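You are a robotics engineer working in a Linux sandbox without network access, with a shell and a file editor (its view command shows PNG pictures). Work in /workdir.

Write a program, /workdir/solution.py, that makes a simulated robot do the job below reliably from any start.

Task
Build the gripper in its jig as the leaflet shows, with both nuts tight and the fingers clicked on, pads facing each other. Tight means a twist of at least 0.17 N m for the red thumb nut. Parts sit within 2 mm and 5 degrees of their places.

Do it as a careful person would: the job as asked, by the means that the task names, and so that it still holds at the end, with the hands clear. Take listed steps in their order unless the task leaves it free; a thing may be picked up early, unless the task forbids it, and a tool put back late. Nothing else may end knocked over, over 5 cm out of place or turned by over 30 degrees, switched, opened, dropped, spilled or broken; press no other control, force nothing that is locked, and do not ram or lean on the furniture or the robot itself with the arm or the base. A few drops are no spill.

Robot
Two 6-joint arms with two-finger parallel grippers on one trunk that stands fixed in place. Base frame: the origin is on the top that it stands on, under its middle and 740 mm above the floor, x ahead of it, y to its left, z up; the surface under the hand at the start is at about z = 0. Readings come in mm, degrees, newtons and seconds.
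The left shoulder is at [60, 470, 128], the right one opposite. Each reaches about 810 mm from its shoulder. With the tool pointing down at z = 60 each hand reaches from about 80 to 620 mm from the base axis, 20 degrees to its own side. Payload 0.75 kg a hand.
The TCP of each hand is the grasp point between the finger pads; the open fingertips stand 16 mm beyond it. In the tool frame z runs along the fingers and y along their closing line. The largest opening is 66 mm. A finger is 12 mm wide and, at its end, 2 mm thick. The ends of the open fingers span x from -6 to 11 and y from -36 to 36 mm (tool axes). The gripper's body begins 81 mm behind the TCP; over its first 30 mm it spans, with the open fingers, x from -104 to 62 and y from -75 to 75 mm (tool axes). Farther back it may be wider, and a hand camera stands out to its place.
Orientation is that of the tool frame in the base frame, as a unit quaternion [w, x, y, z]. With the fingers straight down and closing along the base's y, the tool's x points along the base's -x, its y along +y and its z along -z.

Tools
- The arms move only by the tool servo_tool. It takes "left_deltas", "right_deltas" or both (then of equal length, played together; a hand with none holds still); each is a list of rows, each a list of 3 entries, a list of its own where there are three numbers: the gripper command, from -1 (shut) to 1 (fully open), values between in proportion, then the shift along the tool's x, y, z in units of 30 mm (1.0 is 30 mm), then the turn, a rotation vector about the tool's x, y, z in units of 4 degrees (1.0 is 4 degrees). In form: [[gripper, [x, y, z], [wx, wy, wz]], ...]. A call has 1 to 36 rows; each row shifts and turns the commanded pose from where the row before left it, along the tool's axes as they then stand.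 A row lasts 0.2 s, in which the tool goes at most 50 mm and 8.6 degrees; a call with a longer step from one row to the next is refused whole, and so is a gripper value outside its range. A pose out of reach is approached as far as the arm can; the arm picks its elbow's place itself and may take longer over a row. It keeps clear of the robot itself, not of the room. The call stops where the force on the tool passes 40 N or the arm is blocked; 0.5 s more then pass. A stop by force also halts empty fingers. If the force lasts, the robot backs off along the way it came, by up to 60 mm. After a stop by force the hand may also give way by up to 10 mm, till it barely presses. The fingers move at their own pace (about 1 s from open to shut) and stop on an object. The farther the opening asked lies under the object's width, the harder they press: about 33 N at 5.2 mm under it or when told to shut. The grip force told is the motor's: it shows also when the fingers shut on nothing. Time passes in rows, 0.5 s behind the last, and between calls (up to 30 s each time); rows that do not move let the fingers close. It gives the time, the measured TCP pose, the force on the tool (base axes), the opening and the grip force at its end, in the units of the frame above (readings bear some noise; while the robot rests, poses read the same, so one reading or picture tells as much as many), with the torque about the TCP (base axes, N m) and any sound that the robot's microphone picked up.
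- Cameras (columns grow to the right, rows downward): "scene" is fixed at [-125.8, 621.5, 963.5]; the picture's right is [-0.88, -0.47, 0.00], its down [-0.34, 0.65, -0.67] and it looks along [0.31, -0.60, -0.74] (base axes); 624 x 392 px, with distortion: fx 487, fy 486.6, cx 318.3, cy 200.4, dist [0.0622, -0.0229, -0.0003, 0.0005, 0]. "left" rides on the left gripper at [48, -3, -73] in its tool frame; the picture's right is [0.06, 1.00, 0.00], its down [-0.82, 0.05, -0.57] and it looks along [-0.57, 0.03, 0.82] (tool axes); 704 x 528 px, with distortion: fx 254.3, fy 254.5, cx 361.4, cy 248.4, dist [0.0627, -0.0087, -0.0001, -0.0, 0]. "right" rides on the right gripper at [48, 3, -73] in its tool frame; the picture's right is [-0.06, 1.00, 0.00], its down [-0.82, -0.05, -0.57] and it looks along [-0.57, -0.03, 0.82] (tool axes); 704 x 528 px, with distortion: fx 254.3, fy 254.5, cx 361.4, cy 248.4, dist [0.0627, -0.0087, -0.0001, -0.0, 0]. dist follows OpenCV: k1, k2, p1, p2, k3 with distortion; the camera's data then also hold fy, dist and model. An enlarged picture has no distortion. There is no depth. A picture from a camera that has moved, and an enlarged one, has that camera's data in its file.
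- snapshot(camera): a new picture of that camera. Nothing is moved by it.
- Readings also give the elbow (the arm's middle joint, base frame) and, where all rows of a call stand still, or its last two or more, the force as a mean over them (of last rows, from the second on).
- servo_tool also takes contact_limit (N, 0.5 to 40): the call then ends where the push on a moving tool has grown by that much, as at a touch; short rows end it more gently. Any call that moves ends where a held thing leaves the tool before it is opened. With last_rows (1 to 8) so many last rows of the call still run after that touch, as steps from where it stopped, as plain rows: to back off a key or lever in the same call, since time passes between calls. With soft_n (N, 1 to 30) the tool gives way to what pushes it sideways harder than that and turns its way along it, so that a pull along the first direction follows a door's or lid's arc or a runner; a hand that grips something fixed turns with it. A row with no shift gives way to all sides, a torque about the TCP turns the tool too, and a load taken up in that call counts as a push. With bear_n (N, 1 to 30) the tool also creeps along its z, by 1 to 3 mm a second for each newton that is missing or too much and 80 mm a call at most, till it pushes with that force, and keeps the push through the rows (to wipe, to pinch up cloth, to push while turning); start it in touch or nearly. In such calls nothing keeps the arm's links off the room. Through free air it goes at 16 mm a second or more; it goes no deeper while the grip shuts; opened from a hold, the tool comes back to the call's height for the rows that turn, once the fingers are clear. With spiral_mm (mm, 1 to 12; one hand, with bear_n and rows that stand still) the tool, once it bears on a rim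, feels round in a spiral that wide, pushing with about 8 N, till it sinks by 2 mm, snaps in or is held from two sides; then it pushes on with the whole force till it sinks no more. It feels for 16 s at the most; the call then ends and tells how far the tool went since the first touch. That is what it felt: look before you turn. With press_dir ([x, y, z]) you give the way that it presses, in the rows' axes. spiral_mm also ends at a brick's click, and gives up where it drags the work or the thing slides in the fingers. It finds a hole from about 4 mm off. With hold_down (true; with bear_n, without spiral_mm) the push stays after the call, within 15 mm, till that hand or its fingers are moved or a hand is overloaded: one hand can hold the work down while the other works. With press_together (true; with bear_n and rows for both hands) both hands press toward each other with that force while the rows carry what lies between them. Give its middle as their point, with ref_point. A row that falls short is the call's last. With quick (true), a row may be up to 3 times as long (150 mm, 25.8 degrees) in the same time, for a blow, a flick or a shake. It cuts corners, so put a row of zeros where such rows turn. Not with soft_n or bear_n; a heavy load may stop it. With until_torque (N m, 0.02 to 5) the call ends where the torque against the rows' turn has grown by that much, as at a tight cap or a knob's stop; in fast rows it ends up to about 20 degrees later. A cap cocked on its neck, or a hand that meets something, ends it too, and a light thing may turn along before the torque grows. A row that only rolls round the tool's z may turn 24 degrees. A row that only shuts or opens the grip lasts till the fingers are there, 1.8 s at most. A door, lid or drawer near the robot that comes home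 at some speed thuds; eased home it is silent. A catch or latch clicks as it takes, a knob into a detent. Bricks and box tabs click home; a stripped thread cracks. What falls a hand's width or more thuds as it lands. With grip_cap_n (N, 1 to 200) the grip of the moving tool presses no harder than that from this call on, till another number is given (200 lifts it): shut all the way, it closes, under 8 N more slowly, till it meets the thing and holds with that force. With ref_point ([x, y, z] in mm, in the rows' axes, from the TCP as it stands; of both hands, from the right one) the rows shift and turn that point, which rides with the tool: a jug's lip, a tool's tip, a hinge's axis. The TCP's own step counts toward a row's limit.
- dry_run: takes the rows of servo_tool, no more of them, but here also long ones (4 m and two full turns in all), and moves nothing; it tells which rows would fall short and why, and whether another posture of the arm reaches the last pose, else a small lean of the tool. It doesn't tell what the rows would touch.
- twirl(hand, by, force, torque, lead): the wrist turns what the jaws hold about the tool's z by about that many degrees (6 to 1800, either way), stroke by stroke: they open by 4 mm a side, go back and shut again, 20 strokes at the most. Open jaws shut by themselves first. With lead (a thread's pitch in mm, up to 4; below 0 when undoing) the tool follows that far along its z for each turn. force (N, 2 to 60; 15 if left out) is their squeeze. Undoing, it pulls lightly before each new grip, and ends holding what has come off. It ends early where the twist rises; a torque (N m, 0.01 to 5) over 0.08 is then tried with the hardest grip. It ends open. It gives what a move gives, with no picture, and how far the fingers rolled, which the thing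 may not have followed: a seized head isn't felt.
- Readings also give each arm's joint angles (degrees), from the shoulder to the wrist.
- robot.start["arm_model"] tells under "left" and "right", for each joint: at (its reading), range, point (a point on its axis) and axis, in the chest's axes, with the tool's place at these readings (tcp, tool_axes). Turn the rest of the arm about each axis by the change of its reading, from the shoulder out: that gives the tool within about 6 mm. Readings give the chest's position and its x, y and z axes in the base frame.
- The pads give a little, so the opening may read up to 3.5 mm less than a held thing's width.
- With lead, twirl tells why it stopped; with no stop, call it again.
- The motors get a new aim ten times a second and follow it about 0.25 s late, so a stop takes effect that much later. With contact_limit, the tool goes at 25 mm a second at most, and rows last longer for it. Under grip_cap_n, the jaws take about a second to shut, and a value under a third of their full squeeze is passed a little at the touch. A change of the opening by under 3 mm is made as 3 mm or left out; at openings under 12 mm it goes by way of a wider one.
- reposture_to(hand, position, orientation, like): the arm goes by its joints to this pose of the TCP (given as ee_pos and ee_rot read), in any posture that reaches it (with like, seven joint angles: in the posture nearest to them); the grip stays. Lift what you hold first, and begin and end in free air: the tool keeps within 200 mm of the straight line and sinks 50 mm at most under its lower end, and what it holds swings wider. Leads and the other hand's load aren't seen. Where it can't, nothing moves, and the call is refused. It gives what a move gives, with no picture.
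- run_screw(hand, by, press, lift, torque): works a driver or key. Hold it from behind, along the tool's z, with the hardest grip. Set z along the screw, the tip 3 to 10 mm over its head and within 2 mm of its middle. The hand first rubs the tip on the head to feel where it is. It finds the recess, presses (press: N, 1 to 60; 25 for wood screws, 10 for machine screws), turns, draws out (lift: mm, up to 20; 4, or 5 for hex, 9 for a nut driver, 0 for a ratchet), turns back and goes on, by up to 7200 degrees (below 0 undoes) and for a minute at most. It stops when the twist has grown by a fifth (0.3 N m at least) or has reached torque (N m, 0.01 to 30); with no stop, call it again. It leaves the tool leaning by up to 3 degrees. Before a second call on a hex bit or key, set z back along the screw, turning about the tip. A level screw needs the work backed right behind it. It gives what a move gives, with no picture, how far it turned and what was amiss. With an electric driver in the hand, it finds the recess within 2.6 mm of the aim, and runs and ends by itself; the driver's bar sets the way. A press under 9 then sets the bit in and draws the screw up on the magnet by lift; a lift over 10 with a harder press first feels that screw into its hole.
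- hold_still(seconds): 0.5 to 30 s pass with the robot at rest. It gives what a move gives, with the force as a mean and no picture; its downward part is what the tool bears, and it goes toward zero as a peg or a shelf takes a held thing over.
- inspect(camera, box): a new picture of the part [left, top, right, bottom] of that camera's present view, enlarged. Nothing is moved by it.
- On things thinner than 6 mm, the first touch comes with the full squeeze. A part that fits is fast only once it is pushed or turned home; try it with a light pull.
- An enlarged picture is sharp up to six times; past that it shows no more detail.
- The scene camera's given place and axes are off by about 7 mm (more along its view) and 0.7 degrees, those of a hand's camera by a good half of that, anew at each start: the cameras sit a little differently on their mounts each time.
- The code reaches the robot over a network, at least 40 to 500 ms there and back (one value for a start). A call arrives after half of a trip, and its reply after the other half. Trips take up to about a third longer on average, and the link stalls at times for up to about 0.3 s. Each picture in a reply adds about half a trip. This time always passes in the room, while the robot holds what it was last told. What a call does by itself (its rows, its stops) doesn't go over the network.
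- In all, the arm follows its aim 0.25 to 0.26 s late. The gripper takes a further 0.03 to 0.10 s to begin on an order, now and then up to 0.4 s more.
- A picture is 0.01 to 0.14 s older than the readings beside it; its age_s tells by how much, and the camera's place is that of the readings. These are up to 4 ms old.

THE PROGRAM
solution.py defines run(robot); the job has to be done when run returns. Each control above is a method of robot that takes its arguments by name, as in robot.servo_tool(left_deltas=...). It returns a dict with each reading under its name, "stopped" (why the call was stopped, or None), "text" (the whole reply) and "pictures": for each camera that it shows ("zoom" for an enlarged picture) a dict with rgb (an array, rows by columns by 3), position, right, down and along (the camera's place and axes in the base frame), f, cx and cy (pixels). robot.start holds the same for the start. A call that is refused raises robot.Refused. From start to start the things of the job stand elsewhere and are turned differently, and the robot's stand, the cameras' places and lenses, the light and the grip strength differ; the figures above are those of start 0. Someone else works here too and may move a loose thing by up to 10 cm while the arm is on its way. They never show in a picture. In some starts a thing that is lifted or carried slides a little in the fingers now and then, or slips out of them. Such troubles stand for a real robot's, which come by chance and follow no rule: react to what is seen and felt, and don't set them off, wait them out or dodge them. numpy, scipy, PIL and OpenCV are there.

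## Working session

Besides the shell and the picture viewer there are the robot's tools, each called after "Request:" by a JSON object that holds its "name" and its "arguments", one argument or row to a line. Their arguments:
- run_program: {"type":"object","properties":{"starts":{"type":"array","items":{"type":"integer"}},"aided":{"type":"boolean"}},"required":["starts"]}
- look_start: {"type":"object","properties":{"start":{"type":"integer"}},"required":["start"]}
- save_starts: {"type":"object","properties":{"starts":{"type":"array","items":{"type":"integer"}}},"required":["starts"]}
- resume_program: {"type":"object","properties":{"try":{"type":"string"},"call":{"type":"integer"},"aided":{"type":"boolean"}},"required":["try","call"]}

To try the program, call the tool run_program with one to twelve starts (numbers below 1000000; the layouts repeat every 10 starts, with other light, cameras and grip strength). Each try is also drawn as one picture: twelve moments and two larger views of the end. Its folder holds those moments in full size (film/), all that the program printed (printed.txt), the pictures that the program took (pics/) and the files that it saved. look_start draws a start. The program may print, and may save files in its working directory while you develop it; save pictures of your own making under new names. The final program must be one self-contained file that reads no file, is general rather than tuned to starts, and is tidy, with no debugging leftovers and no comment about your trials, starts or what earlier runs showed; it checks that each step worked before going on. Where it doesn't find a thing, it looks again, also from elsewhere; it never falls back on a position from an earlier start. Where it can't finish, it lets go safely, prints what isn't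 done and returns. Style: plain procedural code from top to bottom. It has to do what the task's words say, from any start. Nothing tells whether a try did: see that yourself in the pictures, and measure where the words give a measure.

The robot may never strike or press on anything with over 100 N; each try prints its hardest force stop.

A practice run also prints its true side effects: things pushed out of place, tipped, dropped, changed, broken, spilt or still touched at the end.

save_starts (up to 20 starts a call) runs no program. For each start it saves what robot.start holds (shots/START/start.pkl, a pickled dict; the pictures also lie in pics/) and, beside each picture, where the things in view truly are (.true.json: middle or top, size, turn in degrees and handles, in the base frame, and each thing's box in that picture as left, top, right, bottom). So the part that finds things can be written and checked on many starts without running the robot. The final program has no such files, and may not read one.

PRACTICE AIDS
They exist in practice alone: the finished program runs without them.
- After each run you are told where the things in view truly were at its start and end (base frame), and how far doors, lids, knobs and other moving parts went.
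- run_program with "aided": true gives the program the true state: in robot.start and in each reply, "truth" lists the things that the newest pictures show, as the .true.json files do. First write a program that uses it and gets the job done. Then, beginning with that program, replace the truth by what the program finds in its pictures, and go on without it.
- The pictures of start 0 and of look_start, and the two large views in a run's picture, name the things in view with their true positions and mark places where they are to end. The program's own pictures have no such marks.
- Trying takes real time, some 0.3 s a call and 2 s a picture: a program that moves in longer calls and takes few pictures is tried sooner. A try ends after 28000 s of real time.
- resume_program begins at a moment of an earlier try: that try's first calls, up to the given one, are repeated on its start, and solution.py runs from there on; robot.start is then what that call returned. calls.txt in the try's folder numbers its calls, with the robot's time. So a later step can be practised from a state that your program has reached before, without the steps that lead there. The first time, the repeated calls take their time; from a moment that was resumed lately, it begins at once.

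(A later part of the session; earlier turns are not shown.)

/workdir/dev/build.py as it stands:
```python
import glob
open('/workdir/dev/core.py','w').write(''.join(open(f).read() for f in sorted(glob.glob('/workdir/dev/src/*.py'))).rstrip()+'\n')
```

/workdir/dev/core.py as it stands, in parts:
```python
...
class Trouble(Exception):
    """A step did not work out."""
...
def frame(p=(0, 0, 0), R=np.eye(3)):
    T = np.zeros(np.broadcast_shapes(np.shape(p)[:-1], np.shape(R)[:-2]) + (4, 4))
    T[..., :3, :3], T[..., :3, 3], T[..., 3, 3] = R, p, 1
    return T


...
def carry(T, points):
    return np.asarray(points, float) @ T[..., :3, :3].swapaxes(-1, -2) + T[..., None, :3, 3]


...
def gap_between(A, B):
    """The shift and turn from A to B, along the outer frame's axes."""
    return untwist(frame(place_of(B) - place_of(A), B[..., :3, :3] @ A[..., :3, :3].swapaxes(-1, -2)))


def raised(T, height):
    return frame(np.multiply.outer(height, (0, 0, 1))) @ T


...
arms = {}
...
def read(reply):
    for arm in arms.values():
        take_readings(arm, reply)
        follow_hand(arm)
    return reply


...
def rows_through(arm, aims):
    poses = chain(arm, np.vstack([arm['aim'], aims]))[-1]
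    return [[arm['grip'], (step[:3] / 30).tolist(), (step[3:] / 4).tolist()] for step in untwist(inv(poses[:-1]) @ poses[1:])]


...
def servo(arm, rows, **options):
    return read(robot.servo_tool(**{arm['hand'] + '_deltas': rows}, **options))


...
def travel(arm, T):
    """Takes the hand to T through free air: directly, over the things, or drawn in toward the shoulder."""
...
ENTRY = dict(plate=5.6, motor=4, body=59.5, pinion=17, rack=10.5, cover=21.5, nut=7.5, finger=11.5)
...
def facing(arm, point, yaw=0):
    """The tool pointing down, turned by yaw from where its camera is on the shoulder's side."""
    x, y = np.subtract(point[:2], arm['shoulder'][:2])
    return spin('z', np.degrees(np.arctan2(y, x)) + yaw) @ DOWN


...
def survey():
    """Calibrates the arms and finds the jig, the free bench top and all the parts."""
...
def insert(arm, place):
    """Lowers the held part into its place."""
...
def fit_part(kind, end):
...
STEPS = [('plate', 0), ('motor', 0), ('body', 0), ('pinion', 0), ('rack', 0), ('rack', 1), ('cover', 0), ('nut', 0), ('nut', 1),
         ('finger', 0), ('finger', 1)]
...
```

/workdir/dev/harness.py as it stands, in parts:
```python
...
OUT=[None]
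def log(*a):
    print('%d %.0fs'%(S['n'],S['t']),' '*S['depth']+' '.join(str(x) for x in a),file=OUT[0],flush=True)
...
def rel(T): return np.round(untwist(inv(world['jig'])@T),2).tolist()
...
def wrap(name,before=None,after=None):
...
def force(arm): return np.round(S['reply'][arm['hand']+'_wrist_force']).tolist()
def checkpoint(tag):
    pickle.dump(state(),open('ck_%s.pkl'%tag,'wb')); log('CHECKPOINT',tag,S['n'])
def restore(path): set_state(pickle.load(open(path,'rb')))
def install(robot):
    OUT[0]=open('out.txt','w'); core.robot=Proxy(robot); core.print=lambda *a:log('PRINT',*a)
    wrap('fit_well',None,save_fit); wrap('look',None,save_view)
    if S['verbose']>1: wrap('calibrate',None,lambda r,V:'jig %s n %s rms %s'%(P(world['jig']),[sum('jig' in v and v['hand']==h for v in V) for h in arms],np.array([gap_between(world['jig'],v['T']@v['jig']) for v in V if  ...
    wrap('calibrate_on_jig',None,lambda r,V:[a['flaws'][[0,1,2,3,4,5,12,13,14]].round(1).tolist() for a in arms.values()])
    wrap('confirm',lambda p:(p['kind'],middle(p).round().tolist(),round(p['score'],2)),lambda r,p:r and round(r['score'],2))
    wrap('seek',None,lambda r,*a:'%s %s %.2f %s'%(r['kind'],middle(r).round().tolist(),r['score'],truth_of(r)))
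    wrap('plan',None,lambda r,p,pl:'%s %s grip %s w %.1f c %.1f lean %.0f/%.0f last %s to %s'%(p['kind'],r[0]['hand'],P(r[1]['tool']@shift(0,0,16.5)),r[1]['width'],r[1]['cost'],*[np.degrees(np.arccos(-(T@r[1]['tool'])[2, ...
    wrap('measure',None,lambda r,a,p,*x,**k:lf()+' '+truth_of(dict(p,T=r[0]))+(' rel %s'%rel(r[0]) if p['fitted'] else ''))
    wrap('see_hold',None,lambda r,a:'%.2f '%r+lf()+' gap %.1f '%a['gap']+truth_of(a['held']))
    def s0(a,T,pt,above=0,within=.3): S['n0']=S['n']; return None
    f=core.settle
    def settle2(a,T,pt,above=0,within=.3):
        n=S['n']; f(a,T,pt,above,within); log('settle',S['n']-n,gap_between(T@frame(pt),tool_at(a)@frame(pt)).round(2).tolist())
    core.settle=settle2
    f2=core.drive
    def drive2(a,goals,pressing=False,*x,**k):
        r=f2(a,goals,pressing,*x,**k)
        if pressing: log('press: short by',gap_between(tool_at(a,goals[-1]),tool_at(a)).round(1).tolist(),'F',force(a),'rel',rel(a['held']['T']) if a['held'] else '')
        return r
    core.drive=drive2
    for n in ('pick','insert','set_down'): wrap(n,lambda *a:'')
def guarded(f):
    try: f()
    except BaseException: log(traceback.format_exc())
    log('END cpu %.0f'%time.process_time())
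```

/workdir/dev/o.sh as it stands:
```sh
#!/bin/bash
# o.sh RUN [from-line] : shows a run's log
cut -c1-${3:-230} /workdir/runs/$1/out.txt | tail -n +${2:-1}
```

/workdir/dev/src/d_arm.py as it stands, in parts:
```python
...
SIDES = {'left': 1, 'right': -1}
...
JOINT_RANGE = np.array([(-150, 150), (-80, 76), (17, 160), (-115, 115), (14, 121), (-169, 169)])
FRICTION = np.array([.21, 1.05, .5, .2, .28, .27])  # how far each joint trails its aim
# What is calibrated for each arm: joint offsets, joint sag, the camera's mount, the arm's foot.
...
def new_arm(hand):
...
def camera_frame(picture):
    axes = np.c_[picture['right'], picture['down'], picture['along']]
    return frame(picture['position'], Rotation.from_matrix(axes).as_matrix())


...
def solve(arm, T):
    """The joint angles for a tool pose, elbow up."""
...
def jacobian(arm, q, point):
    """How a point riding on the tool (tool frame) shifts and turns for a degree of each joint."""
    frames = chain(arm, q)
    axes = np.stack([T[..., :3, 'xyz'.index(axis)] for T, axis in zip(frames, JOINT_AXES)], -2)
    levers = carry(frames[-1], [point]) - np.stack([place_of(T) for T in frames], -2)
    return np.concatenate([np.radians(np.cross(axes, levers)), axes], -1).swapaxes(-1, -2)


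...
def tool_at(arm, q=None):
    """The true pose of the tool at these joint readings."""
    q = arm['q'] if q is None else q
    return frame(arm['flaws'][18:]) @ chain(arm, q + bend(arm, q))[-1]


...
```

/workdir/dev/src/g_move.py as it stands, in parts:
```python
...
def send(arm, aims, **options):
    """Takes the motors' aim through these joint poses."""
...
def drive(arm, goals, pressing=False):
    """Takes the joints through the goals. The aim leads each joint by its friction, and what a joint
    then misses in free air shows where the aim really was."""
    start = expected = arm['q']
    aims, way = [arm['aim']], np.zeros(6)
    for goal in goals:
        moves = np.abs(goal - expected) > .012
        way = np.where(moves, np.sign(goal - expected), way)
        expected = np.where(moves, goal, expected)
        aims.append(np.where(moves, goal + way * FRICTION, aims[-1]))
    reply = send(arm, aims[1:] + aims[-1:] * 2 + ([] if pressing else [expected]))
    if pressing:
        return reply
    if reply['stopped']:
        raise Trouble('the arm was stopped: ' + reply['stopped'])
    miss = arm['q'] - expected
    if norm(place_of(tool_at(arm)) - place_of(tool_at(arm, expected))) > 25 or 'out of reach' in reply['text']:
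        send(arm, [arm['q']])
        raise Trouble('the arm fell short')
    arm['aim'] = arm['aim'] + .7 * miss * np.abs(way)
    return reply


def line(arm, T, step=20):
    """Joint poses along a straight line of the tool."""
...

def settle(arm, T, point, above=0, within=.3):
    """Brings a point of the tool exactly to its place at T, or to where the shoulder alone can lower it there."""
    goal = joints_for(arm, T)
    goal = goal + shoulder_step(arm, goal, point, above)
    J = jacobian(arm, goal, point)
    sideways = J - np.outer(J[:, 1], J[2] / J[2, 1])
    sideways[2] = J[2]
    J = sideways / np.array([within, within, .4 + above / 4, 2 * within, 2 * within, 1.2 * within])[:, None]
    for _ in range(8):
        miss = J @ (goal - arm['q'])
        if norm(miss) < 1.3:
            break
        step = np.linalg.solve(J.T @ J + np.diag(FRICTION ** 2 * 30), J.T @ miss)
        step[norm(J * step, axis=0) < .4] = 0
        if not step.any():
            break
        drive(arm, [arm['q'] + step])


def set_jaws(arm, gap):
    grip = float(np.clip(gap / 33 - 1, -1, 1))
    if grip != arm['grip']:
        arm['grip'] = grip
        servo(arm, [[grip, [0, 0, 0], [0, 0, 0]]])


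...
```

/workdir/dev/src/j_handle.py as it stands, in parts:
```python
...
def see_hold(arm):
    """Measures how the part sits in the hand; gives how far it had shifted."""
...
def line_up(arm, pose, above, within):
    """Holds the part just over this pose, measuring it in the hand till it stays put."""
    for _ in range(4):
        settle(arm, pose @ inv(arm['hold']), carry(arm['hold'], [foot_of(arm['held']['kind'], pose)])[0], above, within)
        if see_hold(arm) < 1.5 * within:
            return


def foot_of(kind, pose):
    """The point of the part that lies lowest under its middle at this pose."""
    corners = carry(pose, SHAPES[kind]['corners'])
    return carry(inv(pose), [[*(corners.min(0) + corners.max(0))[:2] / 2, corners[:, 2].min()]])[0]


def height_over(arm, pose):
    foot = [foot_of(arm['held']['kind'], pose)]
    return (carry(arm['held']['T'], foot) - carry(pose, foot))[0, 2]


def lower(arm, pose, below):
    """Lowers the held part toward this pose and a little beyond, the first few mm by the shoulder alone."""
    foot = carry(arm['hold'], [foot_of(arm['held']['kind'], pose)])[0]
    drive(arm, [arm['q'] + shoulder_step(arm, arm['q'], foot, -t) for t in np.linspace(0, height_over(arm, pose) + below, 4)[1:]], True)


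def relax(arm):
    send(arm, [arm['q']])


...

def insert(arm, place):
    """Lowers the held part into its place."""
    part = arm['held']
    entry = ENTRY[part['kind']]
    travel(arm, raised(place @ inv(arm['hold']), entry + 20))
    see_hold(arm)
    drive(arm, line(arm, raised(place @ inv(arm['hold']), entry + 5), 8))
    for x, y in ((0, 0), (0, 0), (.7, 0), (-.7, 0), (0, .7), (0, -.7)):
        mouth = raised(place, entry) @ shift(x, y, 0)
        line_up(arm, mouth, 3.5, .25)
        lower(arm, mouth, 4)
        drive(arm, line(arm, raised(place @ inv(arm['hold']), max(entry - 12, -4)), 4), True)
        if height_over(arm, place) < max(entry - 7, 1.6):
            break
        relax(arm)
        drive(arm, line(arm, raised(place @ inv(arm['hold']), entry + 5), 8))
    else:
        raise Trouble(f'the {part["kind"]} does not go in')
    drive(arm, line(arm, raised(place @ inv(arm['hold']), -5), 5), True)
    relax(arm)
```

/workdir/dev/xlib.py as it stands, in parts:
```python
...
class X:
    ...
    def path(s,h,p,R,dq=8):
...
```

```bash
cd /workdir; dev/o.sh 015_start0 | grep -v "press:"
```

```text
87 164s   want [-0.0, -4.14, -9.85, 0.07, 13.99, -0.23] miss [-0.59, -0.65, 0.7, 0.22, 0.03, -0.79]
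88 166s   want [-24.68, 20.09, -25.88, 0.64, 4.96, -2.39] miss [-0.37, 0.16, 0.51, 0.43, -0.0, -0.1]
89 167s   want [0.37, 0.97, 5.55, -0.43, -7.19, 0.1] miss [0.33, 0.61, -0.15, -0.24, -0.03, 0.46]
90 169s   want [-0.33, 0.3, 2.72, 0.24, -3.45, -0.46] miss [-0.38, 0.36, -0.44, 0.3, 0.08, -0.2]
91 171s   want [0.31, 0.0, 0.27, -0.15, 0.03, 0.0] miss [-0.11, -0.01, 0.11, -0.18, 0.13, -0.03]
92 172s   want [0.15, 0.0, 0.0, 0.1, -0.27, 0.14] miss [0.01, -0.02, -0.21, -0.0, -0.14, -0.16]
93 173s   want [-0.02, 0.0, 0.21, 0.0, 0.14, 0.15] miss [0.01, -0.03, -0.19, 0.12, 0.21, -0.03]
94 175s   want [0.0, 0.0, 0.16, -0.11, -0.18, 0.0] miss [-0.04, 0.08, -0.02, -0.06, -0.07, -0.15]
95 176s   want [0.03, -0.08, 0.06, 0.06, 0.0, 0.18] miss [-0.04, -0.42, 0.33, 0.13, -0.03, -0.24]
96 178s   want [0.0, 0.0, 0.06, -0.08, -0.44, 0.2] miss [0.04, 0.05, -0.12, -0.21, 0.1, 0.25]
97 179s   want [0.04, 0.0, 0.13, 0.05, -0.11, 0.0] miss [0.1, 0.02, 0.15, -0.13, -0.28, 0.01]
98 180s   want [-0.08, 0.0, 0.0, 0.09, 0.1, 0.0] miss [-0.11, -0.03, -0.36, 0.22, 0.49, 0.03]
98 180s settle 8 [0.05, 0.19, 4.92, 0.21, 0.1, -0.26]
99 180s look dq [0.01, -0.0, 0.0, 0.03, -0.06, 0.03]
100 182s   want [0.0, 0.52, 0.0, 0.0, 0.0, 0.0] miss [-0.05, 0.16, 0.09, 0.01, -0.47, -0.07]
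100 182s end [0.55, 1.23, -0.76, -0.02, 0.2, -0.28]
101 185s later [0.58, 1.19, -0.97, -0.12, 0.13, -0.28]
104 188s   want [1.59, -0.79, -4.57, -0.15, 5.53, -25.44] miss [0.02, -0.17, -0.02, -0.03, -0.3, -0.23]
105 189s   want [-0.02, 1.02, 2.66, 0.03, -3.19, 0.23] miss [-0.26, 0.26, -0.23, 0.24, 0.09, -0.05]
106 191s   want [0.22, 0.0, 0.18, -0.15, -0.13, 0.0] miss [0.2, 0.04, 0.17, -0.22, -0.47, -0.04]
107 192s   want [-0.15, -0.1, 0.0, 0.1, 0.24, 0.0] miss [-0.11, 0.05, -0.18, 0.11, -0.11, 0.09]
108 194s   want [0.08, 0.0, 0.14, -0.06, 0.17, 0.0] miss [-0.0, 0.05, -0.18, -0.11, 0.52, -0.14]
109 195s   want [0.0, 0.0, 0.05, 0.1, -0.35, 0.0] miss [0.04, -0.01, -0.09, -0.2, -0.05, 0.16]
110 196s   want [0.0, 0.0, 0.14, 0.14, 0.0, 0.0] miss [0.0, -0.01, 0.24, 0.11, -0.11, -0.14]
111 198s   want [-0.04, -0.1, -0.09, -0.04, -0.07, 0.0] miss [-0.02, 0.09, -0.83, -0.09, -0.07, 0.21]
112 199s   want [0.05, 0.0, 0.54, 0.04, 0.43, 0.0] miss [0.24, -0.02, 0.09, 0.35, 0.31, -0.13]
113 201s   want [-0.28, 0.0, 0.04, -0.29, -0.46, 0.0] miss [-0.06, 0.03, 0.16, -0.13, -0.09, 0.27]
113 201s settle 8 [0.83, -0.48, 2.11, -0.29, -0.01, -0.29]
114 201s look dq [-0.0, -0.03, -0.01, -0.07, -0.03, 0.01]
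115 202s   want [0.0, 0.52, 0.0, 0.0, 0.0, 0.0] miss [-0.03, 0.11, -0.01, 0.11, 0.07, -0.05]
115 202s end [0.87, -0.86, -2.36, -0.88, 0.17, -0.29]
116 205s later [0.9, -0.7, -2.47, -0.95, 0.08, -0.2]
119 208s   want [-0.47, -5.91, 5.2, 0.16, -0.23, 26.95] miss [-0.06, -0.16, 0.22, 0.13, -0.03, 0.15]
120 210s   want [0.06, 1.23, 2.22, -0.13, -3.48, -0.15] miss [-0.11, 0.07, 0.09, -0.17, -0.08, -0.02]
121 211s   want [0.12, 0.0, 0.1, 0.16, -0.29, 0.0] miss [0.22, 0.04, -0.14, -0.22, 0.04, 0.21]
122 212s   want [-0.17, 0.0, 0.14, 0.12, -0.04, 0.0] miss [-0.06, -0.01, -0.12, 0.14, -0.02, 0.01]
123 214s   want [0.02, 0.0, 0.14, -0.07, 0.0, -0.15] miss [-0.0, -0.01, 0.05, 0.13, 0.07, -0.01]
124 215s   want [-0.02, 0.0, 0.0, -0.08, -0.15, 0.0] miss [0.01, -0.01, -0.02, -0.24, -0.01, 0.25]
125 216s   want [0.05, 0.0, 0.05, 0.12, 0.0, -0.17] miss [0.0, -0.01, 0.31, 0.18, 0.01, -0.19]
126 218s   want [-0.07, 0.0, -0.19, -0.05, -0.18, 0.0] miss [-0.07, -0.03, -0.16, -0.14, -0.03, 0.08]
127 219s   want [0.09, 0.0, 0.09, 0.1, 0.12, 0.0] miss [0.07, -0.03, 0.06, 0.18, 0.28, 0.06]
128 221s   want [-0.08, 0.0, -0.05, -0.16, -0.28, 0.0] miss [-0.11, 0.02, -0.05, 0.05, -0.14, 0.02]
128 221s settle 8 [0.85, 0.9, 3.35, 0.38, -0.05, -0.21]
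129 221s look dq [0.01, 0.06, -0.05, -0.04, -0.04, 0.1]
130 222s   want [0.0, 0.55, 0.0, 0.0, 0.0, 0.0] miss [-0.04, 0.09, 0.09, 0.03, 0.03, -0.12]
130 222s end [0.88, 0.18, -1.92, -0.33, 0.13, -0.23]
131 225s later [0.77, 0.22, -2.22, -0.49, 0.15, -0.22]
134 228s   want [3.81, 0.07, -4.91, -0.03, 4.33, 23.09] miss [0.12, 0.34, -0.71, -0.28, 0.4, 0.23]
135 230s   want [-0.12, 0.72, 3.13, 0.28, -3.87, -0.23] miss [-0.14, -0.03, 0.28, 0.04, -0.11, -0.08]
136 231s   want [0.12, 0.0, 0.0, 0.0, -0.4, 0.0] miss [-0.01, 0.01, -0.06, 0.08, -0.22, 0.04]
137 232s   want [0.0, 0.0, 0.13, -0.08, 0.14, 0.0] miss [0.04, 0.04, 0.05, -0.02, 0.15, 0.08]
138 234s   want [-0.01, 0.0, -0.05, 0.0, -0.15, 0.0] miss [-0.2, -0.02, -0.08, 0.03, -0.12, -0.22]
139 235s   want [0.16, 0.0, 0.08, 0.0, 0.11, 0.0] miss [0.24, -0.03, 0.31, -0.02, 0.1, 0.4]
140 236s   want [-0.17, 0.0, -0.19, -0.1, -0.25, -0.14] miss [0.01, 0.0, -0.56, -0.19, 0.05, 0.22]
141 238s   want [0.02, 0.0, 0.33, 0.14, 0.23, -0.18] miss [0.04, -0.04, 0.49, 0.13, -0.25, -0.25]
142 239s   want [-0.11, 0.0, -0.2, 0.0, -0.13, 0.0] miss [-0.07, -0.03, 0.16, 0.01, -0.36, 0.08]
143 241s   want [0.07, 0.0, -0.09, 0.0, 0.27, 0.0] miss [0.02, -0.04, 0.13, 0.02, -0.11, -0.01]
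143 241s settle 8 [-0.24, 0.07, 2.3, 0.43, -0.04, 0.06]
144 241s look dq [-0.01, 0.03, -0.07, -0.03, -0.03, 0.01]
145 242s   want [0.0, 0.53, 0.0, 0.0, 0.0, 0.0] miss [0.01, 0.06, -0.03, -0.04, 0.32, 0.02]
145 242s end [-0.2, -1.0, -1.87, -0.39, 0.05, 0.06]
146 245s later [-0.09, -0.6, -1.87, -0.39, 0.05, 0.06]
147 246s END cpu 4
```

```bash
cd /workdir; cat > solution.py <<'EOF'
import sys; sys.path.insert(0,'/workdir/dev')
from harness import *
def main():
    restore('/workdir/runs/014_start0/ck_survey.pkl')
    arm=arms['right']; R=core.robot
    p=np.array([176,-50,150.]); T=frame(p)@facing(arm,p,0); core.travel(arm,T)
    def go(d,n=1):
        a=arm['aim']; r=core.servo(arm,rows_through(arm,np.linspace(a,a+d,n+1)[1:])); arm['aim']=a+d
        core.read(R.hold_still(seconds=.5)); q=arm['q']
        pic=R.snapshot(camera='right')['pictures']['right']
        return solve(arm,camera_frame(pic)@inv(arm['mount']))
    s=np.array([1,-1,-1,1,1,1.]); q0=go(s*3,3); a0=arm['aim']
    for name,d,n,k in (('zero',0*s,1,4),('all.1',.1*s,1,8),('waist.3',np.eye(6)[0]*.3,1,5),('all.1x5',.1*s,5,5),('all.4',.4*s,1,5)):
        E=[]
        for i in range(k):
            q=go(d,n); E.append((q-q0)-(arm['aim']-a0))
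        log(name); print(np.array(E).round(2),file=OUT[0])
def run(robot):
    install(robot); guarded(main)
EOF
```

```text
(no output)
```

Request:
{"name": "resume_program", "arguments": {
  "try": "014_start0",
  "call": 85
}}

```text
start 0: the program ran to its end; ended at 229 s after 88 calls; force stops 0; side effects: none; picture: runs/016_start0/film.png
truly, at the start (base frame, mm): mounting plate middle [264.0, 153.0, 36.0], turned 24.0 degrees; gripper motor middle [152.0, 218.0, 28.0], turned 4.0 degrees; gripper body middle [258.0, -181.0, 22.0], turned 180.0 degrees; brass pinion middle [104.0, -9.0, 10.0], turned -82.0 degrees; slotted cover middle [113.0, -267.0, 4.0], turned -120.0 degrees; toothed rack middle [20.0, 181.0, 16.0], turned -27.0 degrees; toothed rack middle [6.0, -165.0, 16.0], turned 57.0 degrees; red thumb nut middle [313.0, -299.0, 7.0], turned -98.0 degrees; gripper finger middle [-8.0, -246.0, 6.0], turned 170.0 degrees; red thumb nut middle [238.0, -75.0, 7.0], turned -178.0 degrees; gripper finger middle [85.0, 80.0, 6.0], turned -131.0 degrees; gripper leaflet middle [468.0, -69.0, 133.0], turned -92.0 degrees
truly, at the end (base frame, mm): mounting plate middle [264.0, 153.0, 36.0], turned 24.0 degrees; gripper motor middle [152.0, 218.0, 28.0], turned 4.0 degrees; gripper body middle [258.0, -181.0, 22.0], turned 180.0 degrees; brass pinion middle [104.0, -9.0, 10.0], turned -82.0 degrees; slotted cover middle [113.0, -267.0, 4.0], turned -120.0 degrees; toothed rack middle [20.0, 181.0, 16.0], turned -27.0 degrees; toothed rack middle [6.0, -165.0, 16.0], turned 57.0 degrees; red thumb nut middle [313.0, -299.0, 7.0], turned -98.0 degrees; gripper finger middle [-8.0, -246.0, 6.0], turned 170.0 degrees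; red thumb nut middle [238.0, -75.0, 7.0], turned -178.0 degrees; gripper finger middle [85.0, 80.0, 6.0], turned -131.0 degrees; yellow plug middle [166.0, 555.0, 7.0], turned -90.0 degrees; gripper leaflet middle [468.0, -69.0, 133.0], turned -92.0 degrees
```

```bash
cd /workdir; dev/o.sh 016_start0
```

```text
104 178s zero
[[ 0.02 -0.06 -0.07  0.02  0.    0.03]
 [ 0.01 -0.05 -0.23  0.01  0.05  0.  ]
 [ 0.02 -0.12 -0.23  0.03  0.05  0.02]
 [ 0.04 -0.17 -0.27  0.04  0.06  0.02]]
128 194s all.1
[[ 0.05 -0.13 -0.19 -0.08  0.05  0.1 ]
 [ 0.14 -0.29 -0.12  0.07  0.34  0.2 ]
 [ 0.06 -0.24 -0.05 -0.02  0.23  0.1 ]
 [-0.01 -0.18 -0.14 -0.11  0.24  0.  ]
 [ 0.04 -0.13 -0.25  0.    0.26  0.06]
 [ 0.   -0.19 -0.23 -0.09  0.23 -0.01]
 [-0.02 -0.18 -0.37 -0.19  0.28 -0.03]
 [-0.02 -0.06 -0.59 -0.27  0.43 -0.05]]
143 205s waist.3
[[ 0.   -0.15 -0.53 -0.05  0.37  0.22]
 [ 0.02 -0.19 -0.47 -0.06  0.01  0.22]
 [-0.12 -0.2  -0.55 -0.04  0.29  0.24]
 [-0.23 -0.25 -0.61  0.25  0.39  0.15]
 [-0.01 -0.32 -0.55  0.05  0.35  0.16]]
158 219s all.1x5
[[ 0.02 -0.28 -0.49  0.18  0.25  0.16]
 [-0.09 -0.18 -0.6   0.09  0.33  0.03]
 [ 0.08 -0.17 -0.51 -0.02  0.28  0.09]
 [ 0.1  -0.09 -0.71 -0.11  0.37  0.13]
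 [ 0.06 -0.1  -0.62  0.01  0.41  0.1 ]]
173 229s all.4
[[ 0.11  0.23 -0.79 -0.31  0.32  0.17]
 [-0.07  0.47 -0.94 -0.23  0.62  0.03]
 [ 0.06  0.28 -0.66 -0.37  0.23  0.12]
 [-0.09  0.18 -0.54 -0.07  0.14 -0.03]
 [ 0.01  0.38 -0.67 -0.11  0.4   0.12]]
173 229s END cpu 4
```

```bash
cd /workdir; cat > solution.py <<'EOF'
import sys; sys.path.insert(0,'/workdir/dev')
from harness import *
def main():
    restore('/workdir/runs/014_start0/ck_survey.pkl')
    arm=arms['right']; R=core.robot
    p=np.array([176,-50,150.]); T=frame(p)@facing(arm,p,0); core.travel(arm,T)
    Z=[1,[0,0,0],[0,0,0]]
    def row(x=0,w=0): return [1,[x/30,0,0],[0,0,w/4]]
    def go(rows,**k):
        if rows: core.servo(arm,rows,**k)
        r=core.read(R.hold_still(seconds=1.5))
        J=jacobian(arm,arm['q'],(0,0,0)); tau=np.degrees(J[:3].T@r['right_mean force'])/1000+J[3:].T@r['right_torque']
        return np.r_[arm['q']-q0,tau]
    q0=arm['q']
    for name,f,k in (('hold',lambda i:[],{}),('zero',lambda i:[Z],{}),('tiny',lambda i:[row(.02*(-1)**i)],{}),('tiny+-',lambda i:[row(.3),row(-.3)],{}),
                     ('x10',lambda i:[row(.02*(-1)**j) for j in range(10)],{}),('roll',lambda i:[row(0,.05*(-1)**i)],{}),('cl',lambda i:[row(.02*(-1)**i)],dict(contact_limit=30))):
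        E=[go(f(i),**k) for i in range(6)]
        log(name); print(np.array(E).round(2),file=OUT[0])
def run(robot):
    install(robot); guarded(main)
EOF
```

```text
(no output)
```

Request:
{"name": "resume_program", "arguments": {
  "try": "014_start0",
  "call": 85
}}

```text
start 0: the program ran to its end; ended at 296 s after 82 calls; force stops 0; side effects: none; picture: runs/017_start0/film.png
truly, at the start (base frame, mm): mounting plate middle [264.0, 153.0, 36.0], turned 24.0 degrees; gripper motor middle [152.0, 218.0, 28.0], turned 4.0 degrees; gripper body middle [258.0, -181.0, 22.0], turned 180.0 degrees; brass pinion middle [104.0, -9.0, 10.0], turned -82.0 degrees; slotted cover middle [113.0, -267.0, 4.0], turned -120.0 degrees; toothed rack middle [20.0, 181.0, 16.0], turned -27.0 degrees; toothed rack middle [6.0, -165.0, 16.0], turned 57.0 degrees; red thumb nut middle [313.0, -299.0, 7.0], turned -98.0 degrees; gripper finger middle [-8.0, -246.0, 6.0], turned 170.0 degrees; red thumb nut middle [238.0, -75.0, 7.0], turned -178.0 degrees; gripper finger middle [85.0, 80.0, 6.0], turned -131.0 degrees; gripper leaflet middle [468.0, -69.0, 133.0], turned -92.0 degrees
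truly, at the end (base frame, mm): mounting plate middle [264.0, 153.0, 36.0], turned 24.0 degrees; gripper motor middle [152.0, 218.0, 28.0], turned 4.0 degrees; gripper body middle [258.0, -181.0, 22.0], turned 180.0 degrees; brass pinion middle [104.0, -9.0, 10.0], turned -82.0 degrees; slotted cover middle [113.0, -267.0, 4.0], turned -120.0 degrees; toothed rack middle [20.0, 181.0, 16.0], turned -27.0 degrees; toothed rack middle [6.0, -165.0, 16.0], turned 57.0 degrees; red thumb nut middle [313.0, -299.0, 7.0], turned -98.0 degrees; gripper finger middle [-8.0, -246.0, 6.0], turned 170.0 degrees; red thumb nut middle [238.0, -75.0, 7.0], turned -178.0 degrees; gripper finger middle [85.0, 80.0, 6.0], turned -131.0 degrees; gripper leaflet middle [468.0, -69.0, 133.0], turned -92.0 degrees; yellow plug middle [166.0, 555.0, 7.0], turned -90.0 degrees
```

```bash
cd /workdir; dev/o.sh 017_start0
```

```text
95 180s hold
[[ 0.   -0.01 -0.03  0.    0.04 -0.    0.05  0.38  0.41  0.07  0.08 -0.02]
 [ 0.    0.01 -0.09  0.    0.08  0.   -0.08  0.33  0.34  0.01  0.05 -0.02]
 [ 0.    0.   -0.1   0.    0.1  -0.   -0.01  0.3   0.24  0.09  0.01  0.02]
 [ 0.03 -0.03 -0.06  0.    0.08  0.02  0.01  0.21  0.14  0.03 -0.06 -0.01]
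 [ 0.06 -0.09  0.02 -0.07 -0.02  0.07 -0.01  0.17  0.1   0.03 -0.02  0.  ]
 [ 0.06 -0.09  0.01 -0.07  0.    0.07  0.03  0.28  0.17  0.06 -0.03  0.  ]]
107 197s zero
[[ 0.06 -0.1  -0.01 -0.07  0.02  0.07 -0.07  0.12 -0.05  0.   -0.13  0.  ]
 [ 0.06 -0.1  -0.02 -0.07  0.04  0.07  0.03  0.14 -0.03  0.08 -0.14  0.01]
 [ 0.06 -0.1  -0.04 -0.07  0.05  0.07  0.06  0.11 -0.01  0.05 -0.08  0.  ]
 [ 0.05 -0.04 -0.13 -0.07  0.08  0.06  0.04  0.04 -0.06  0.02 -0.09  0.  ]
 [ 0.05 -0.04 -0.13 -0.07  0.08  0.06  0.07  0.17 -0.    0.09 -0.09  0.01]
 [ 0.05 -0.05 -0.14 -0.07  0.1   0.06 -0.02  0.07 -0.05  0.02 -0.08  0.04]]
119 214s tiny
[[ 0.05 -0.05 -0.16 -0.07  0.12  0.06 -0.05  0.06 -0.04 -0.03 -0.06 -0.01]
 [ 0.05 -0.05 -0.16 -0.07  0.12  0.06 -0.02  0.05 -0.    0.01 -0.05 -0.01]
 [ 0.05 -0.05 -0.16 -0.07  0.12  0.06 -0.04  0.05  0.01 -0.02 -0.03 -0.02]
 [ 0.05 -0.05 -0.17 -0.07  0.14  0.06 -0.04  0.05 -0.03 -0.   -0.04  0.01]
 [ 0.05 -0.05 -0.17 -0.07  0.14  0.06 -0.13  0.02 -0.08  0.   -0.07  0.06]
 [ 0.09 -0.12 -0.09 -0.15  0.04  0.11 -0.03  0.13  0.01 -0.02 -0.08 -0.02]]
131 233s tiny+-
[[ 0.03 -0.16 -0.15 -0.14  0.13  0.05  0.05  0.37  0.56  0.04  0.18 -0.04]
 [ 0.01 -0.1  -0.36 -0.13  0.13  0.02 -0.12  0.96  2.42  0.01  1.2   0.03]
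 [ 0.   -0.09 -0.46 -0.13  0.21  0.01  0.14  0.41  1.16  0.1   0.67 -0.01]
 [-0.04 -0.04 -0.57 -0.12  0.27 -0.04  0.12  0.5   1.47  0.11  0.82  0.02]
 [-0.08  0.02 -0.66 -0.12  0.3   0.08  0.04  0.61  1.72  0.13  0.92  0.06]
 [-0.15 -0.01 -0.67  0.13  0.28 -0.1   0.24  0.26  0.9   0.03  0.48 -0.03]]
143 261s x10
[[-0.19  0.03 -0.72  0.13  0.29 -0.14  0.1   0.14  0.61 -0.    0.37  0.02]
 [-0.2   0.03 -0.73  0.13  0.3  -0.15  0.12  0.07  0.44  0.01  0.24  0.04]
 [-0.17  0.09 -0.81  0.04  0.4   0.05  0.02 -0.06  0.22 -0.01  0.17  0.01]
 [-0.19  0.1  -0.8   0.04  0.38  0.04  0.11  0.02  0.26  0.01  0.16 -0.01]
 [-0.23  0.05 -0.72  0.13  0.27 -0.01  0.11 -0.04  0.14  0.01  0.11  0.02]
 [-0.24  0.06 -0.71  0.13  0.25 -0.03 -0.08  0.04  0.17 -0.05  0.11  0.04]]
155 278s roll
[[-0.24  0.06 -0.71  0.13  0.25 -0.03  0.01  0.05  0.5  -0.02  0.31  0.01]
 [-0.24  0.08 -0.74  0.13  0.26 -0.02  0.07  0.06  0.43 -0.02  0.27  0.01]
 [-0.25  0.08 -0.75  0.13  0.26 -0.04  0.06  0.01  0.29  0.06  0.23  0.05]
 [-0.24  0.08 -0.71  0.13  0.23 -0.02 -0.04 -0.38 -0.65 -0.03 -0.3   0.01]
 [-0.26  0.12 -0.75  0.2   0.32 -0.06 -0.12 -0.19 -0.38 -0.07 -0.15  0.03]
 [-0.27  0.11 -0.71  0.2   0.29 -0.17  0.24 -0.05 -0.3   0.09 -0.27  0.  ]]
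167 296s cl
[[-0.29  0.1  -0.7   0.2   0.28 -0.09  0.09 -0.01 -0.23  0.04 -0.21  0.01]
 [-0.29  0.08 -0.67  0.2   0.27 -0.09  0.08 -0.02 -0.14  0.02 -0.12  0.02]
 [-0.27  0.05 -0.64  0.2   0.28 -0.07  0.03  0.07 -0.07  0.01 -0.09  0.02]
 [-0.28  0.05 -0.65  0.2   0.28 -0.08  0.02  0.03 -0.    0.05 -0.02  0.05]
 [-0.29  0.04 -0.62  0.2   0.27 -0.09  0.13 -0.1  -0.14  0.05 -0.09  0.02]
 [-0.3   0.04 -0.63  0.2   0.27 -0.1   0.04 -0.08 -0.11  0.02 -0.05  0.05]]
167 296s END cpu 3
```

```bash
cd /workdir; cat > solution.py <<'EOF'
import sys; sys.path.insert(0,'/workdir/dev')
from harness import *
def main():
    restore('/workdir/runs/014_start0/ck_survey.pkl')
    arm=arms['right']; R=core.robot
    p=np.array([176,-50,150.]); T=frame(p)@facing(arm,p,0); core.travel(arm,T)
    def row(x=0,y=0,z=0,w=0): return [1,[x/30,y/30,z/30],[0,0,w/4]]
    R.hold_still(seconds=15); core.read(R.hold_still(seconds=1)); T0=arm['reading']
    def go(rows,**k):
        core.servo(arm,rows,**k)
        r=core.read(R.hold_still(seconds=1))
        return '%s F%s'%((inv(T0)@arm['reading'])[:3,3].round(1).tolist(),(T0[:3,:3].T@r['right_mean force']).round(0).astype(int).tolist())
    for a in (.04,.08,.15,.25,.5):
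        log('+-',a,*[go([row(a),row(-a)]*2) for i in range(4)])
    for a in (.03,.08,-.15,-.25):
        log('ramp y',a,*[go([row(0,a)]*int(min(36,2/abs(a)))) for i in range(4)])
    log('z',*[go([row(0,0,.3),row(0,0,-.3)]) for i in range(4)])
    log('w',*[go([row(w=.3),row(w=-.3)]) for i in range(4)])
def run(robot):
    install(robot); guarded(main)
EOF
```

```text
(no output)
```

Request:
{"name": "resume_program", "arguments": {
  "try": "014_start0",
  "call": 85
}}

```text
start 0: the program ran to its end; ended at 366 s after 94 calls; force stops 0; side effects: none; picture: runs/018_start0/film.png
truly, at the start (base frame, mm): mounting plate middle [264.0, 153.0, 36.0], turned 24.0 degrees; gripper motor middle [152.0, 218.0, 28.0], turned 4.0 degrees; gripper body middle [258.0, -181.0, 22.0], turned 180.0 degrees; brass pinion middle [104.0, -9.0, 10.0], turned -82.0 degrees; slotted cover middle [113.0, -267.0, 4.0], turned -120.0 degrees; toothed rack middle [20.0, 181.0, 16.0], turned -27.0 degrees; toothed rack middle [6.0, -165.0, 16.0], turned 57.0 degrees; red thumb nut middle [313.0, -299.0, 7.0], turned -98.0 degrees; gripper finger middle [-8.0, -246.0, 6.0], turned 170.0 degrees; red thumb nut middle [238.0, -75.0, 7.0], turned -178.0 degrees; gripper finger middle [85.0, 80.0, 6.0], turned -131.0 degrees; gripper leaflet middle [468.0, -69.0, 133.0], turned -92.0 degrees
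truly, at the end (base frame, mm): mounting plate middle [264.0, 153.0, 36.0], turned 24.0 degrees; gripper motor middle [152.0, 218.0, 28.0], turned 4.0 degrees; gripper body middle [258.0, -181.0, 22.0], turned 180.0 degrees; brass pinion middle [104.0, -9.0, 10.0], turned -82.0 degrees; slotted cover middle [113.0, -267.0, 4.0], turned -120.0 degrees; toothed rack middle [20.0, 181.0, 16.0], turned -27.0 degrees; toothed rack middle [6.0, -165.0, 16.0], turned 57.0 degrees; red thumb nut middle [313.0, -299.0, 7.0], turned -98.0 degrees; gripper finger middle [-8.0, -246.0, 6.0], turned 170.0 degrees; red thumb nut middle [238.0, -75.0, 7.0], turned -178.0 degrees; gripper finger middle [85.0, 80.0, 6.0], turned -131.0 degrees; gripper leaflet middle [468.0, -69.0, 133.0], turned -92.0 degrees; yellow plug middle [166.0, 555.0, 7.0], turned -90.0 degrees
```

```bash
cd /workdir; dev/o.sh 018_start0
```

```text
99 196s +- 0.04 [0.0, 0.0, 0.1] F[0, 0, 0] [0.0, 0.0, 0.1] F[0, 0, 0] [0.0, 0.0, 0.1] F[0, 0, 0] [0.0, 0.0, 0.1] F[0, 0, 0]
107 208s +- 0.08 [-0.1, -0.3, -0.5] F[7, 0, 3] [-0.7, -0.6, -0.9] F[7, 0, 3] [-0.7, -0.6, -1.1] F[1, 0, 0] [-0.7, -0.7, -1.0] F[1, 0, 0]
115 220s +- 0.15 [-0.8, -0.7, -1.2] F[2, 0, 1] [-1.1, -0.8, -1.4] F[4, 0, 1] [-1.2, -0.9, -1.4] F[2, 0, 0] [-1.2, -0.9, -1.4] F[1, 0, 0]
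123 232s +- 0.25 [-1.3, -0.8, -1.4] F[1, 0, 0] [-1.4, -0.8, -1.9] F[6, 0, 2] [-1.4, -1.0, -1.8] F[1, 0, 0] [-1.5, -1.0, -1.7] F[1, 0, 0]
131 244s +- 0.5 [-1.5, -1.1, -1.6] F[1, 0, -1] [-1.4, -1.1, -1.3] F[-3, 0, -2] [-1.4, -1.1, -1.0] F[2, 0, 0] [-1.5, -1.2, -1.1] F[2, 0, 1]
139 282s ramp y 0.03 [-1.6, -1.3, -1.1] F[1, 0, 0] [-1.7, -1.2, -1.0] F[1, 0, 0] [-1.7, -1.2, -0.8] F[1, 0, 0] [-1.7, -1.2, -0.7] F[1, 0, 0]
147 311s ramp y 0.08 [-1.7, -0.2, -1.3] F[1, -1, 0] [-1.9, 2.7, -1.4] F[3, -1, 1] [-2.0, 4.7, -0.7] F[6, 0, 2] [-2.0, 7.1, -0.9] F[3, -1, 1]
155 330s ramp y -0.15 [-1.7, 7.9, -1.0] F[0, 0, 0] [-1.8, 7.2, -1.0] F[2, 0, 1] [-1.7, 6.3, -0.9] F[-1, 0, -1] [-1.9, 4.3, -0.7] F[1, 0, 1]
163 345s ramp y -0.25 [-1.8, 2.9, -0.6] F[-2, 0, -1] [-1.6, 1.2, -0.6] F[0, 1, 1] [-1.9, -0.4, -0.5] F[1, 0, 0] [-2.1, -1.3, -0.8] F[3, 1, 2]
171 355s z [-2.2, -1.7, -1.0] F[1, 1, 1] [-2.0, -1.7, -1.0] F[1, 0, 1] [-2.0, -2.0, -1.0] F[0, 1, -1] [-1.3, -2.3, -0.5] F[-5, 0, -3]
179 366s w [-1.2, -2.4, -0.4] F[-1, 0, 0] [-1.0, -2.5, -0.2] F[-3, 0, -1] [-1.0, -2.5, -0.2] F[-1, 0, 0] [-1.0, -2.5, -0.2] F[0, 0, 0]
179 366s END cpu 3
```

```bash
cd /workdir/dev; python - <<'EOF'
p='/workdir/dev/src/d_arm.py'; s=open(p).read()
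s=s.replace("FRICTION = np.array([.21, 1.05, .5, .2, .28, .27])  # how far each joint trails its aim","FRICTION = np.array([.16, .95, .42, .13, .18, .22])  # how far each joint trails its aim\nSCATTER = np.array([.08, .12, .18, .11, .14, .1])  # and by how much it misses a step")
open(p,'w').write(s)
p='/workdir/dev/src/g_move.py'; s=open(p).read()
s=s.replace("arm['aim'] + .7 * miss * np.abs(way)","arm['aim'] + miss * np.abs(way) * np.interp(np.abs(expected - start), (0, 3, 20), (.25, .45, .7))")
a=s.index("    J = sideways / np.array("); b=s.index("def set_jaws")
s=s[:a]+'''    J = sideways / np.array([within, within, .5 + above / 3, 2 * within, 2 * within, within])[:, None]
    choices = np.array(list(itertools.product((0, 1), repeat=6)))
    for _ in range(7):
        miss = J @ (goal - arm['q'])
        steps = np.linalg.pinv(J * choices[:, None]) @ miss * choices
        best = (((miss - steps @ J.T) ** 2).sum(1) + choices @ (.4 * (J * SCATTER) ** 2).sum(0) + .1 * choices.sum(1)).argmin()
        if norm(miss) < 1.3 or best == 0:
            break
        drive(arm, [arm['q'] + steps[best]])


'''+s[b:]
s=s.replace("within=.3)","within=.4)")
open(p,'w').write(s)
p='/workdir/dev/src/j_handle.py'; s=open(p).read()
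a=s.index("def insert(")
s=s[:a]+'''def stir(arm, pose, radius):
    """Rubs the pressed part round once about this pose, so that it can drop in."""
    foot = carry(arm['hold'], [foot_of(arm['held']['kind'], pose)])[0]
    off = carry(pose @ inv(arm['hold']), [foot])[0] - carry(tool_at(arm), [foot])[0]
    turn = np.arctan2(off[1], off[0]) + np.arange(9) * np.pi / 4
    moves = np.c_[off[:2] + radius * np.c_[np.cos(turn), np.sin(turn)], np.zeros((9, 3)), .15 * radius * np.sin(2 * turn)]
    centre = arm['aim']
    send(arm, np.vstack([centre + np.linalg.solve(jacobian(arm, arm['q'], foot), moves.T).T, centre]))


def insert(arm, place):
    """Lowers the held part into its place."""
    part = arm['held']
    entry = ENTRY[part['kind']]
    travel(arm, raised(place @ inv(arm['hold']), entry + 20))
    see_hold(arm)
    for _ in range(4):
        drive(arm, line(arm, raised(place @ inv(arm['hold']), entry + 4), 8))
        line_up(arm, raised(place, entry), 3.5, .4)
        lower(arm, raised(place, entry), 3)
        if press_down(arm, place):
            return relax(arm)
        relax(arm)
    raise Trouble(f'the {part["kind"]} does not go in')


def press_down(arm, place):
    """Lowers the part step by step, stirring it wherever it catches; tells whether it got down."""
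    radii = [2, 3, 4, 5]
    while radii:
        goal = max(height_over(arm, place) - 10, -4)
        drive(arm, line(arm, raised(place @ inv(arm['hold']), goal), 4), True)
        height = height_over(arm, place)
        if height < 1.2:
            return True
        if height > goal + 3.5:
            drive(arm, line(arm, raised(place @ inv(arm['hold']), height - 4), 9), True)
            stir(arm, place, radii.pop(0))
            see_hold(arm)
    return False
'''
open(p,'w').write(s)
p='/workdir/dev/harness.py'; s=open(p).read()
s=s.replace("    for n in ('pick'","    wrap('stir',None,lambda r,a,p,rad:'%s F %s rel %s'%(rad,force(a),rel(a['held']['T'])))\n    for n in ('pick'").replace("above=0,within=.3","above=0,within=.4")
s=s.replace("log('press: short by',gap_between(tool_at(a,goals[-1]),tool_at(a)).round(1).tolist(),'F'","log('press: short by',gap_between(tool_at(a,goals[-1]),tool_at(a))[:3].round(1).tolist(),'F'")
open(p,'w').write(s)
EOF
python build.py; cat > ../solution.py <<'EOF'
import sys; sys.path.insert(0,'/workdir/dev')
from harness import *
def main():
    for hand in SIDES: arms[hand]=new_arm(hand)
    core.survey(); checkpoint('survey')
    for i,(kind,end) in enumerate(STEPS[:7]):
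        core.fit_part(kind,end); checkpoint(str(i))
def run(robot):
    install(robot); guarded(main)
EOF
```

```text
(no output)
```

Request:
{"name": "run_program", "arguments": {
  "starts": [0,5],
  "aided": true
}}

```text
start 0: the program ran to its end; ended at 738 s after 489 calls; force stops 0; side effects: gr rack0 is still touched; picture: runs/019_start0/film.png
truly, at the start (base frame, mm): mounting plate middle [264.0, 153.0, 36.0], turned 24.0 degrees; gripper motor middle [152.0, 218.0, 28.0], turned 4.0 degrees; gripper body middle [258.0, -181.0, 22.0], turned 180.0 degrees; brass pinion middle [104.0, -9.0, 10.0], turned -82.0 degrees; slotted cover middle [113.0, -267.0, 4.0], turned -120.0 degrees; toothed rack middle [20.0, 181.0, 16.0], turned -27.0 degrees; toothed rack middle [6.0, -165.0, 16.0], turned 57.0 degrees; red thumb nut middle [313.0, -299.0, 7.0], turned -98.0 degrees; gripper finger middle [-8.0, -246.0, 6.0], turned 170.0 degrees; red thumb nut middle [238.0, -75.0, 7.0], turned -178.0 degrees; gripper finger middle [85.0, 80.0, 6.0], turned -131.0 degrees; gripper leaflet middle [468.0, -69.0, 133.0], turned -92.0 degrees
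truly, at the end (base frame, mm): mounting plate middle [175.0, -50.0, 46.0], turned 90.0 degrees; gripper motor middle [175.0, -50.0, 47.0], turned 90.0 degrees; gripper body middle [175.0, -50.0, 45.0], turned -90.0 degrees; brass pinion middle [175.0, -50.0, 67.0], turned 27.0 degrees; slotted cover middle [113.0, -267.0, 4.0], turned -120.0 degrees; toothed rack middle [190.0, -52.0, 73.0], turned 90.0 degrees; toothed rack middle [159.0, -49.0, 73.0], turned -90.0 degrees; red thumb nut middle [313.0, -299.0, 7.0], turned -98.0 degrees; gripper finger middle [-8.0, -246.0, 6.0], turned 170.0 degrees; red thumb nut middle [238.0, -75.0, 7.0], turned -178.0 degrees; gripper finger middle [85.0, 80.0, 6.0], turned -131.0 degrees; gripper leaflet middle [468.0, -69.0, 133.0], turned -92.0 degrees

start 5: the program ran to its end; ended at 224 s after 124 calls; force stops 0; side effects: none; picture: runs/019_start5/film.png
truly, at the start (base frame, mm): mounting plate middle [20.0, -154.0, 36.0], turned 26.0 degrees; gripper motor middle [172.0, -80.0, 28.0], turned 7.0 degrees; gripper body middle [160.0, 97.0, 22.0], turned -77.0 degrees; brass pinion middle [266.0, -214.0, 10.0], turned -84.0 degrees; slotted cover middle [11.0, 205.0, 4.0], turned -123.0 degrees; toothed rack middle [218.0, -146.0, 16.0], turned 156.0 degrees; toothed rack middle [170.0, -217.0, 16.0], turned -153.0 degrees; red thumb nut middle [145.0, -136.0, 7.0], turned -176.0 degrees; gripper finger middle [261.0, 275.0, 6.0], turned -164.0 degrees; red thumb nut middle [265.0, 162.0, 7.0], turned -179.0 degrees; gripper finger middle [241.0, -3.0, 6.0], turned -109.0 degrees
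truly, at the end (base frame, mm): mounting plate middle [75.0, 0.0, 46.0], turned -90.0 degrees; gripper motor middle [233.0, -60.0, 28.0], turned 13.0 degrees; gripper body middle [160.0, 97.0, 22.0], turned -77.0 degrees; brass pinion middle [266.0, -214.0, 10.0], turned -84.0 degrees; slotted cover middle [11.0, 205.0, 4.0], turned -123.0 degrees; toothed rack middle [218.0, -146.0, 16.0], turned 156.0 degrees; toothed rack middle [170.0, -217.0, 16.0], turned -153.0 degrees; red thumb nut middle [145.0, -136.0, 7.0], turned -176.0 degrees; gripper finger middle [261.0, 275.0, 6.0], turned -164.0 degrees; red thumb nut middle [265.0, 162.0, 7.0], turned -179.0 degrees; gripper finger middle [241.0, -3.0, 6.0], turned -109.0 degrees; gripper leaflet middle [-194.0, -100.0, 133.0], turned 91.0 degrees
```

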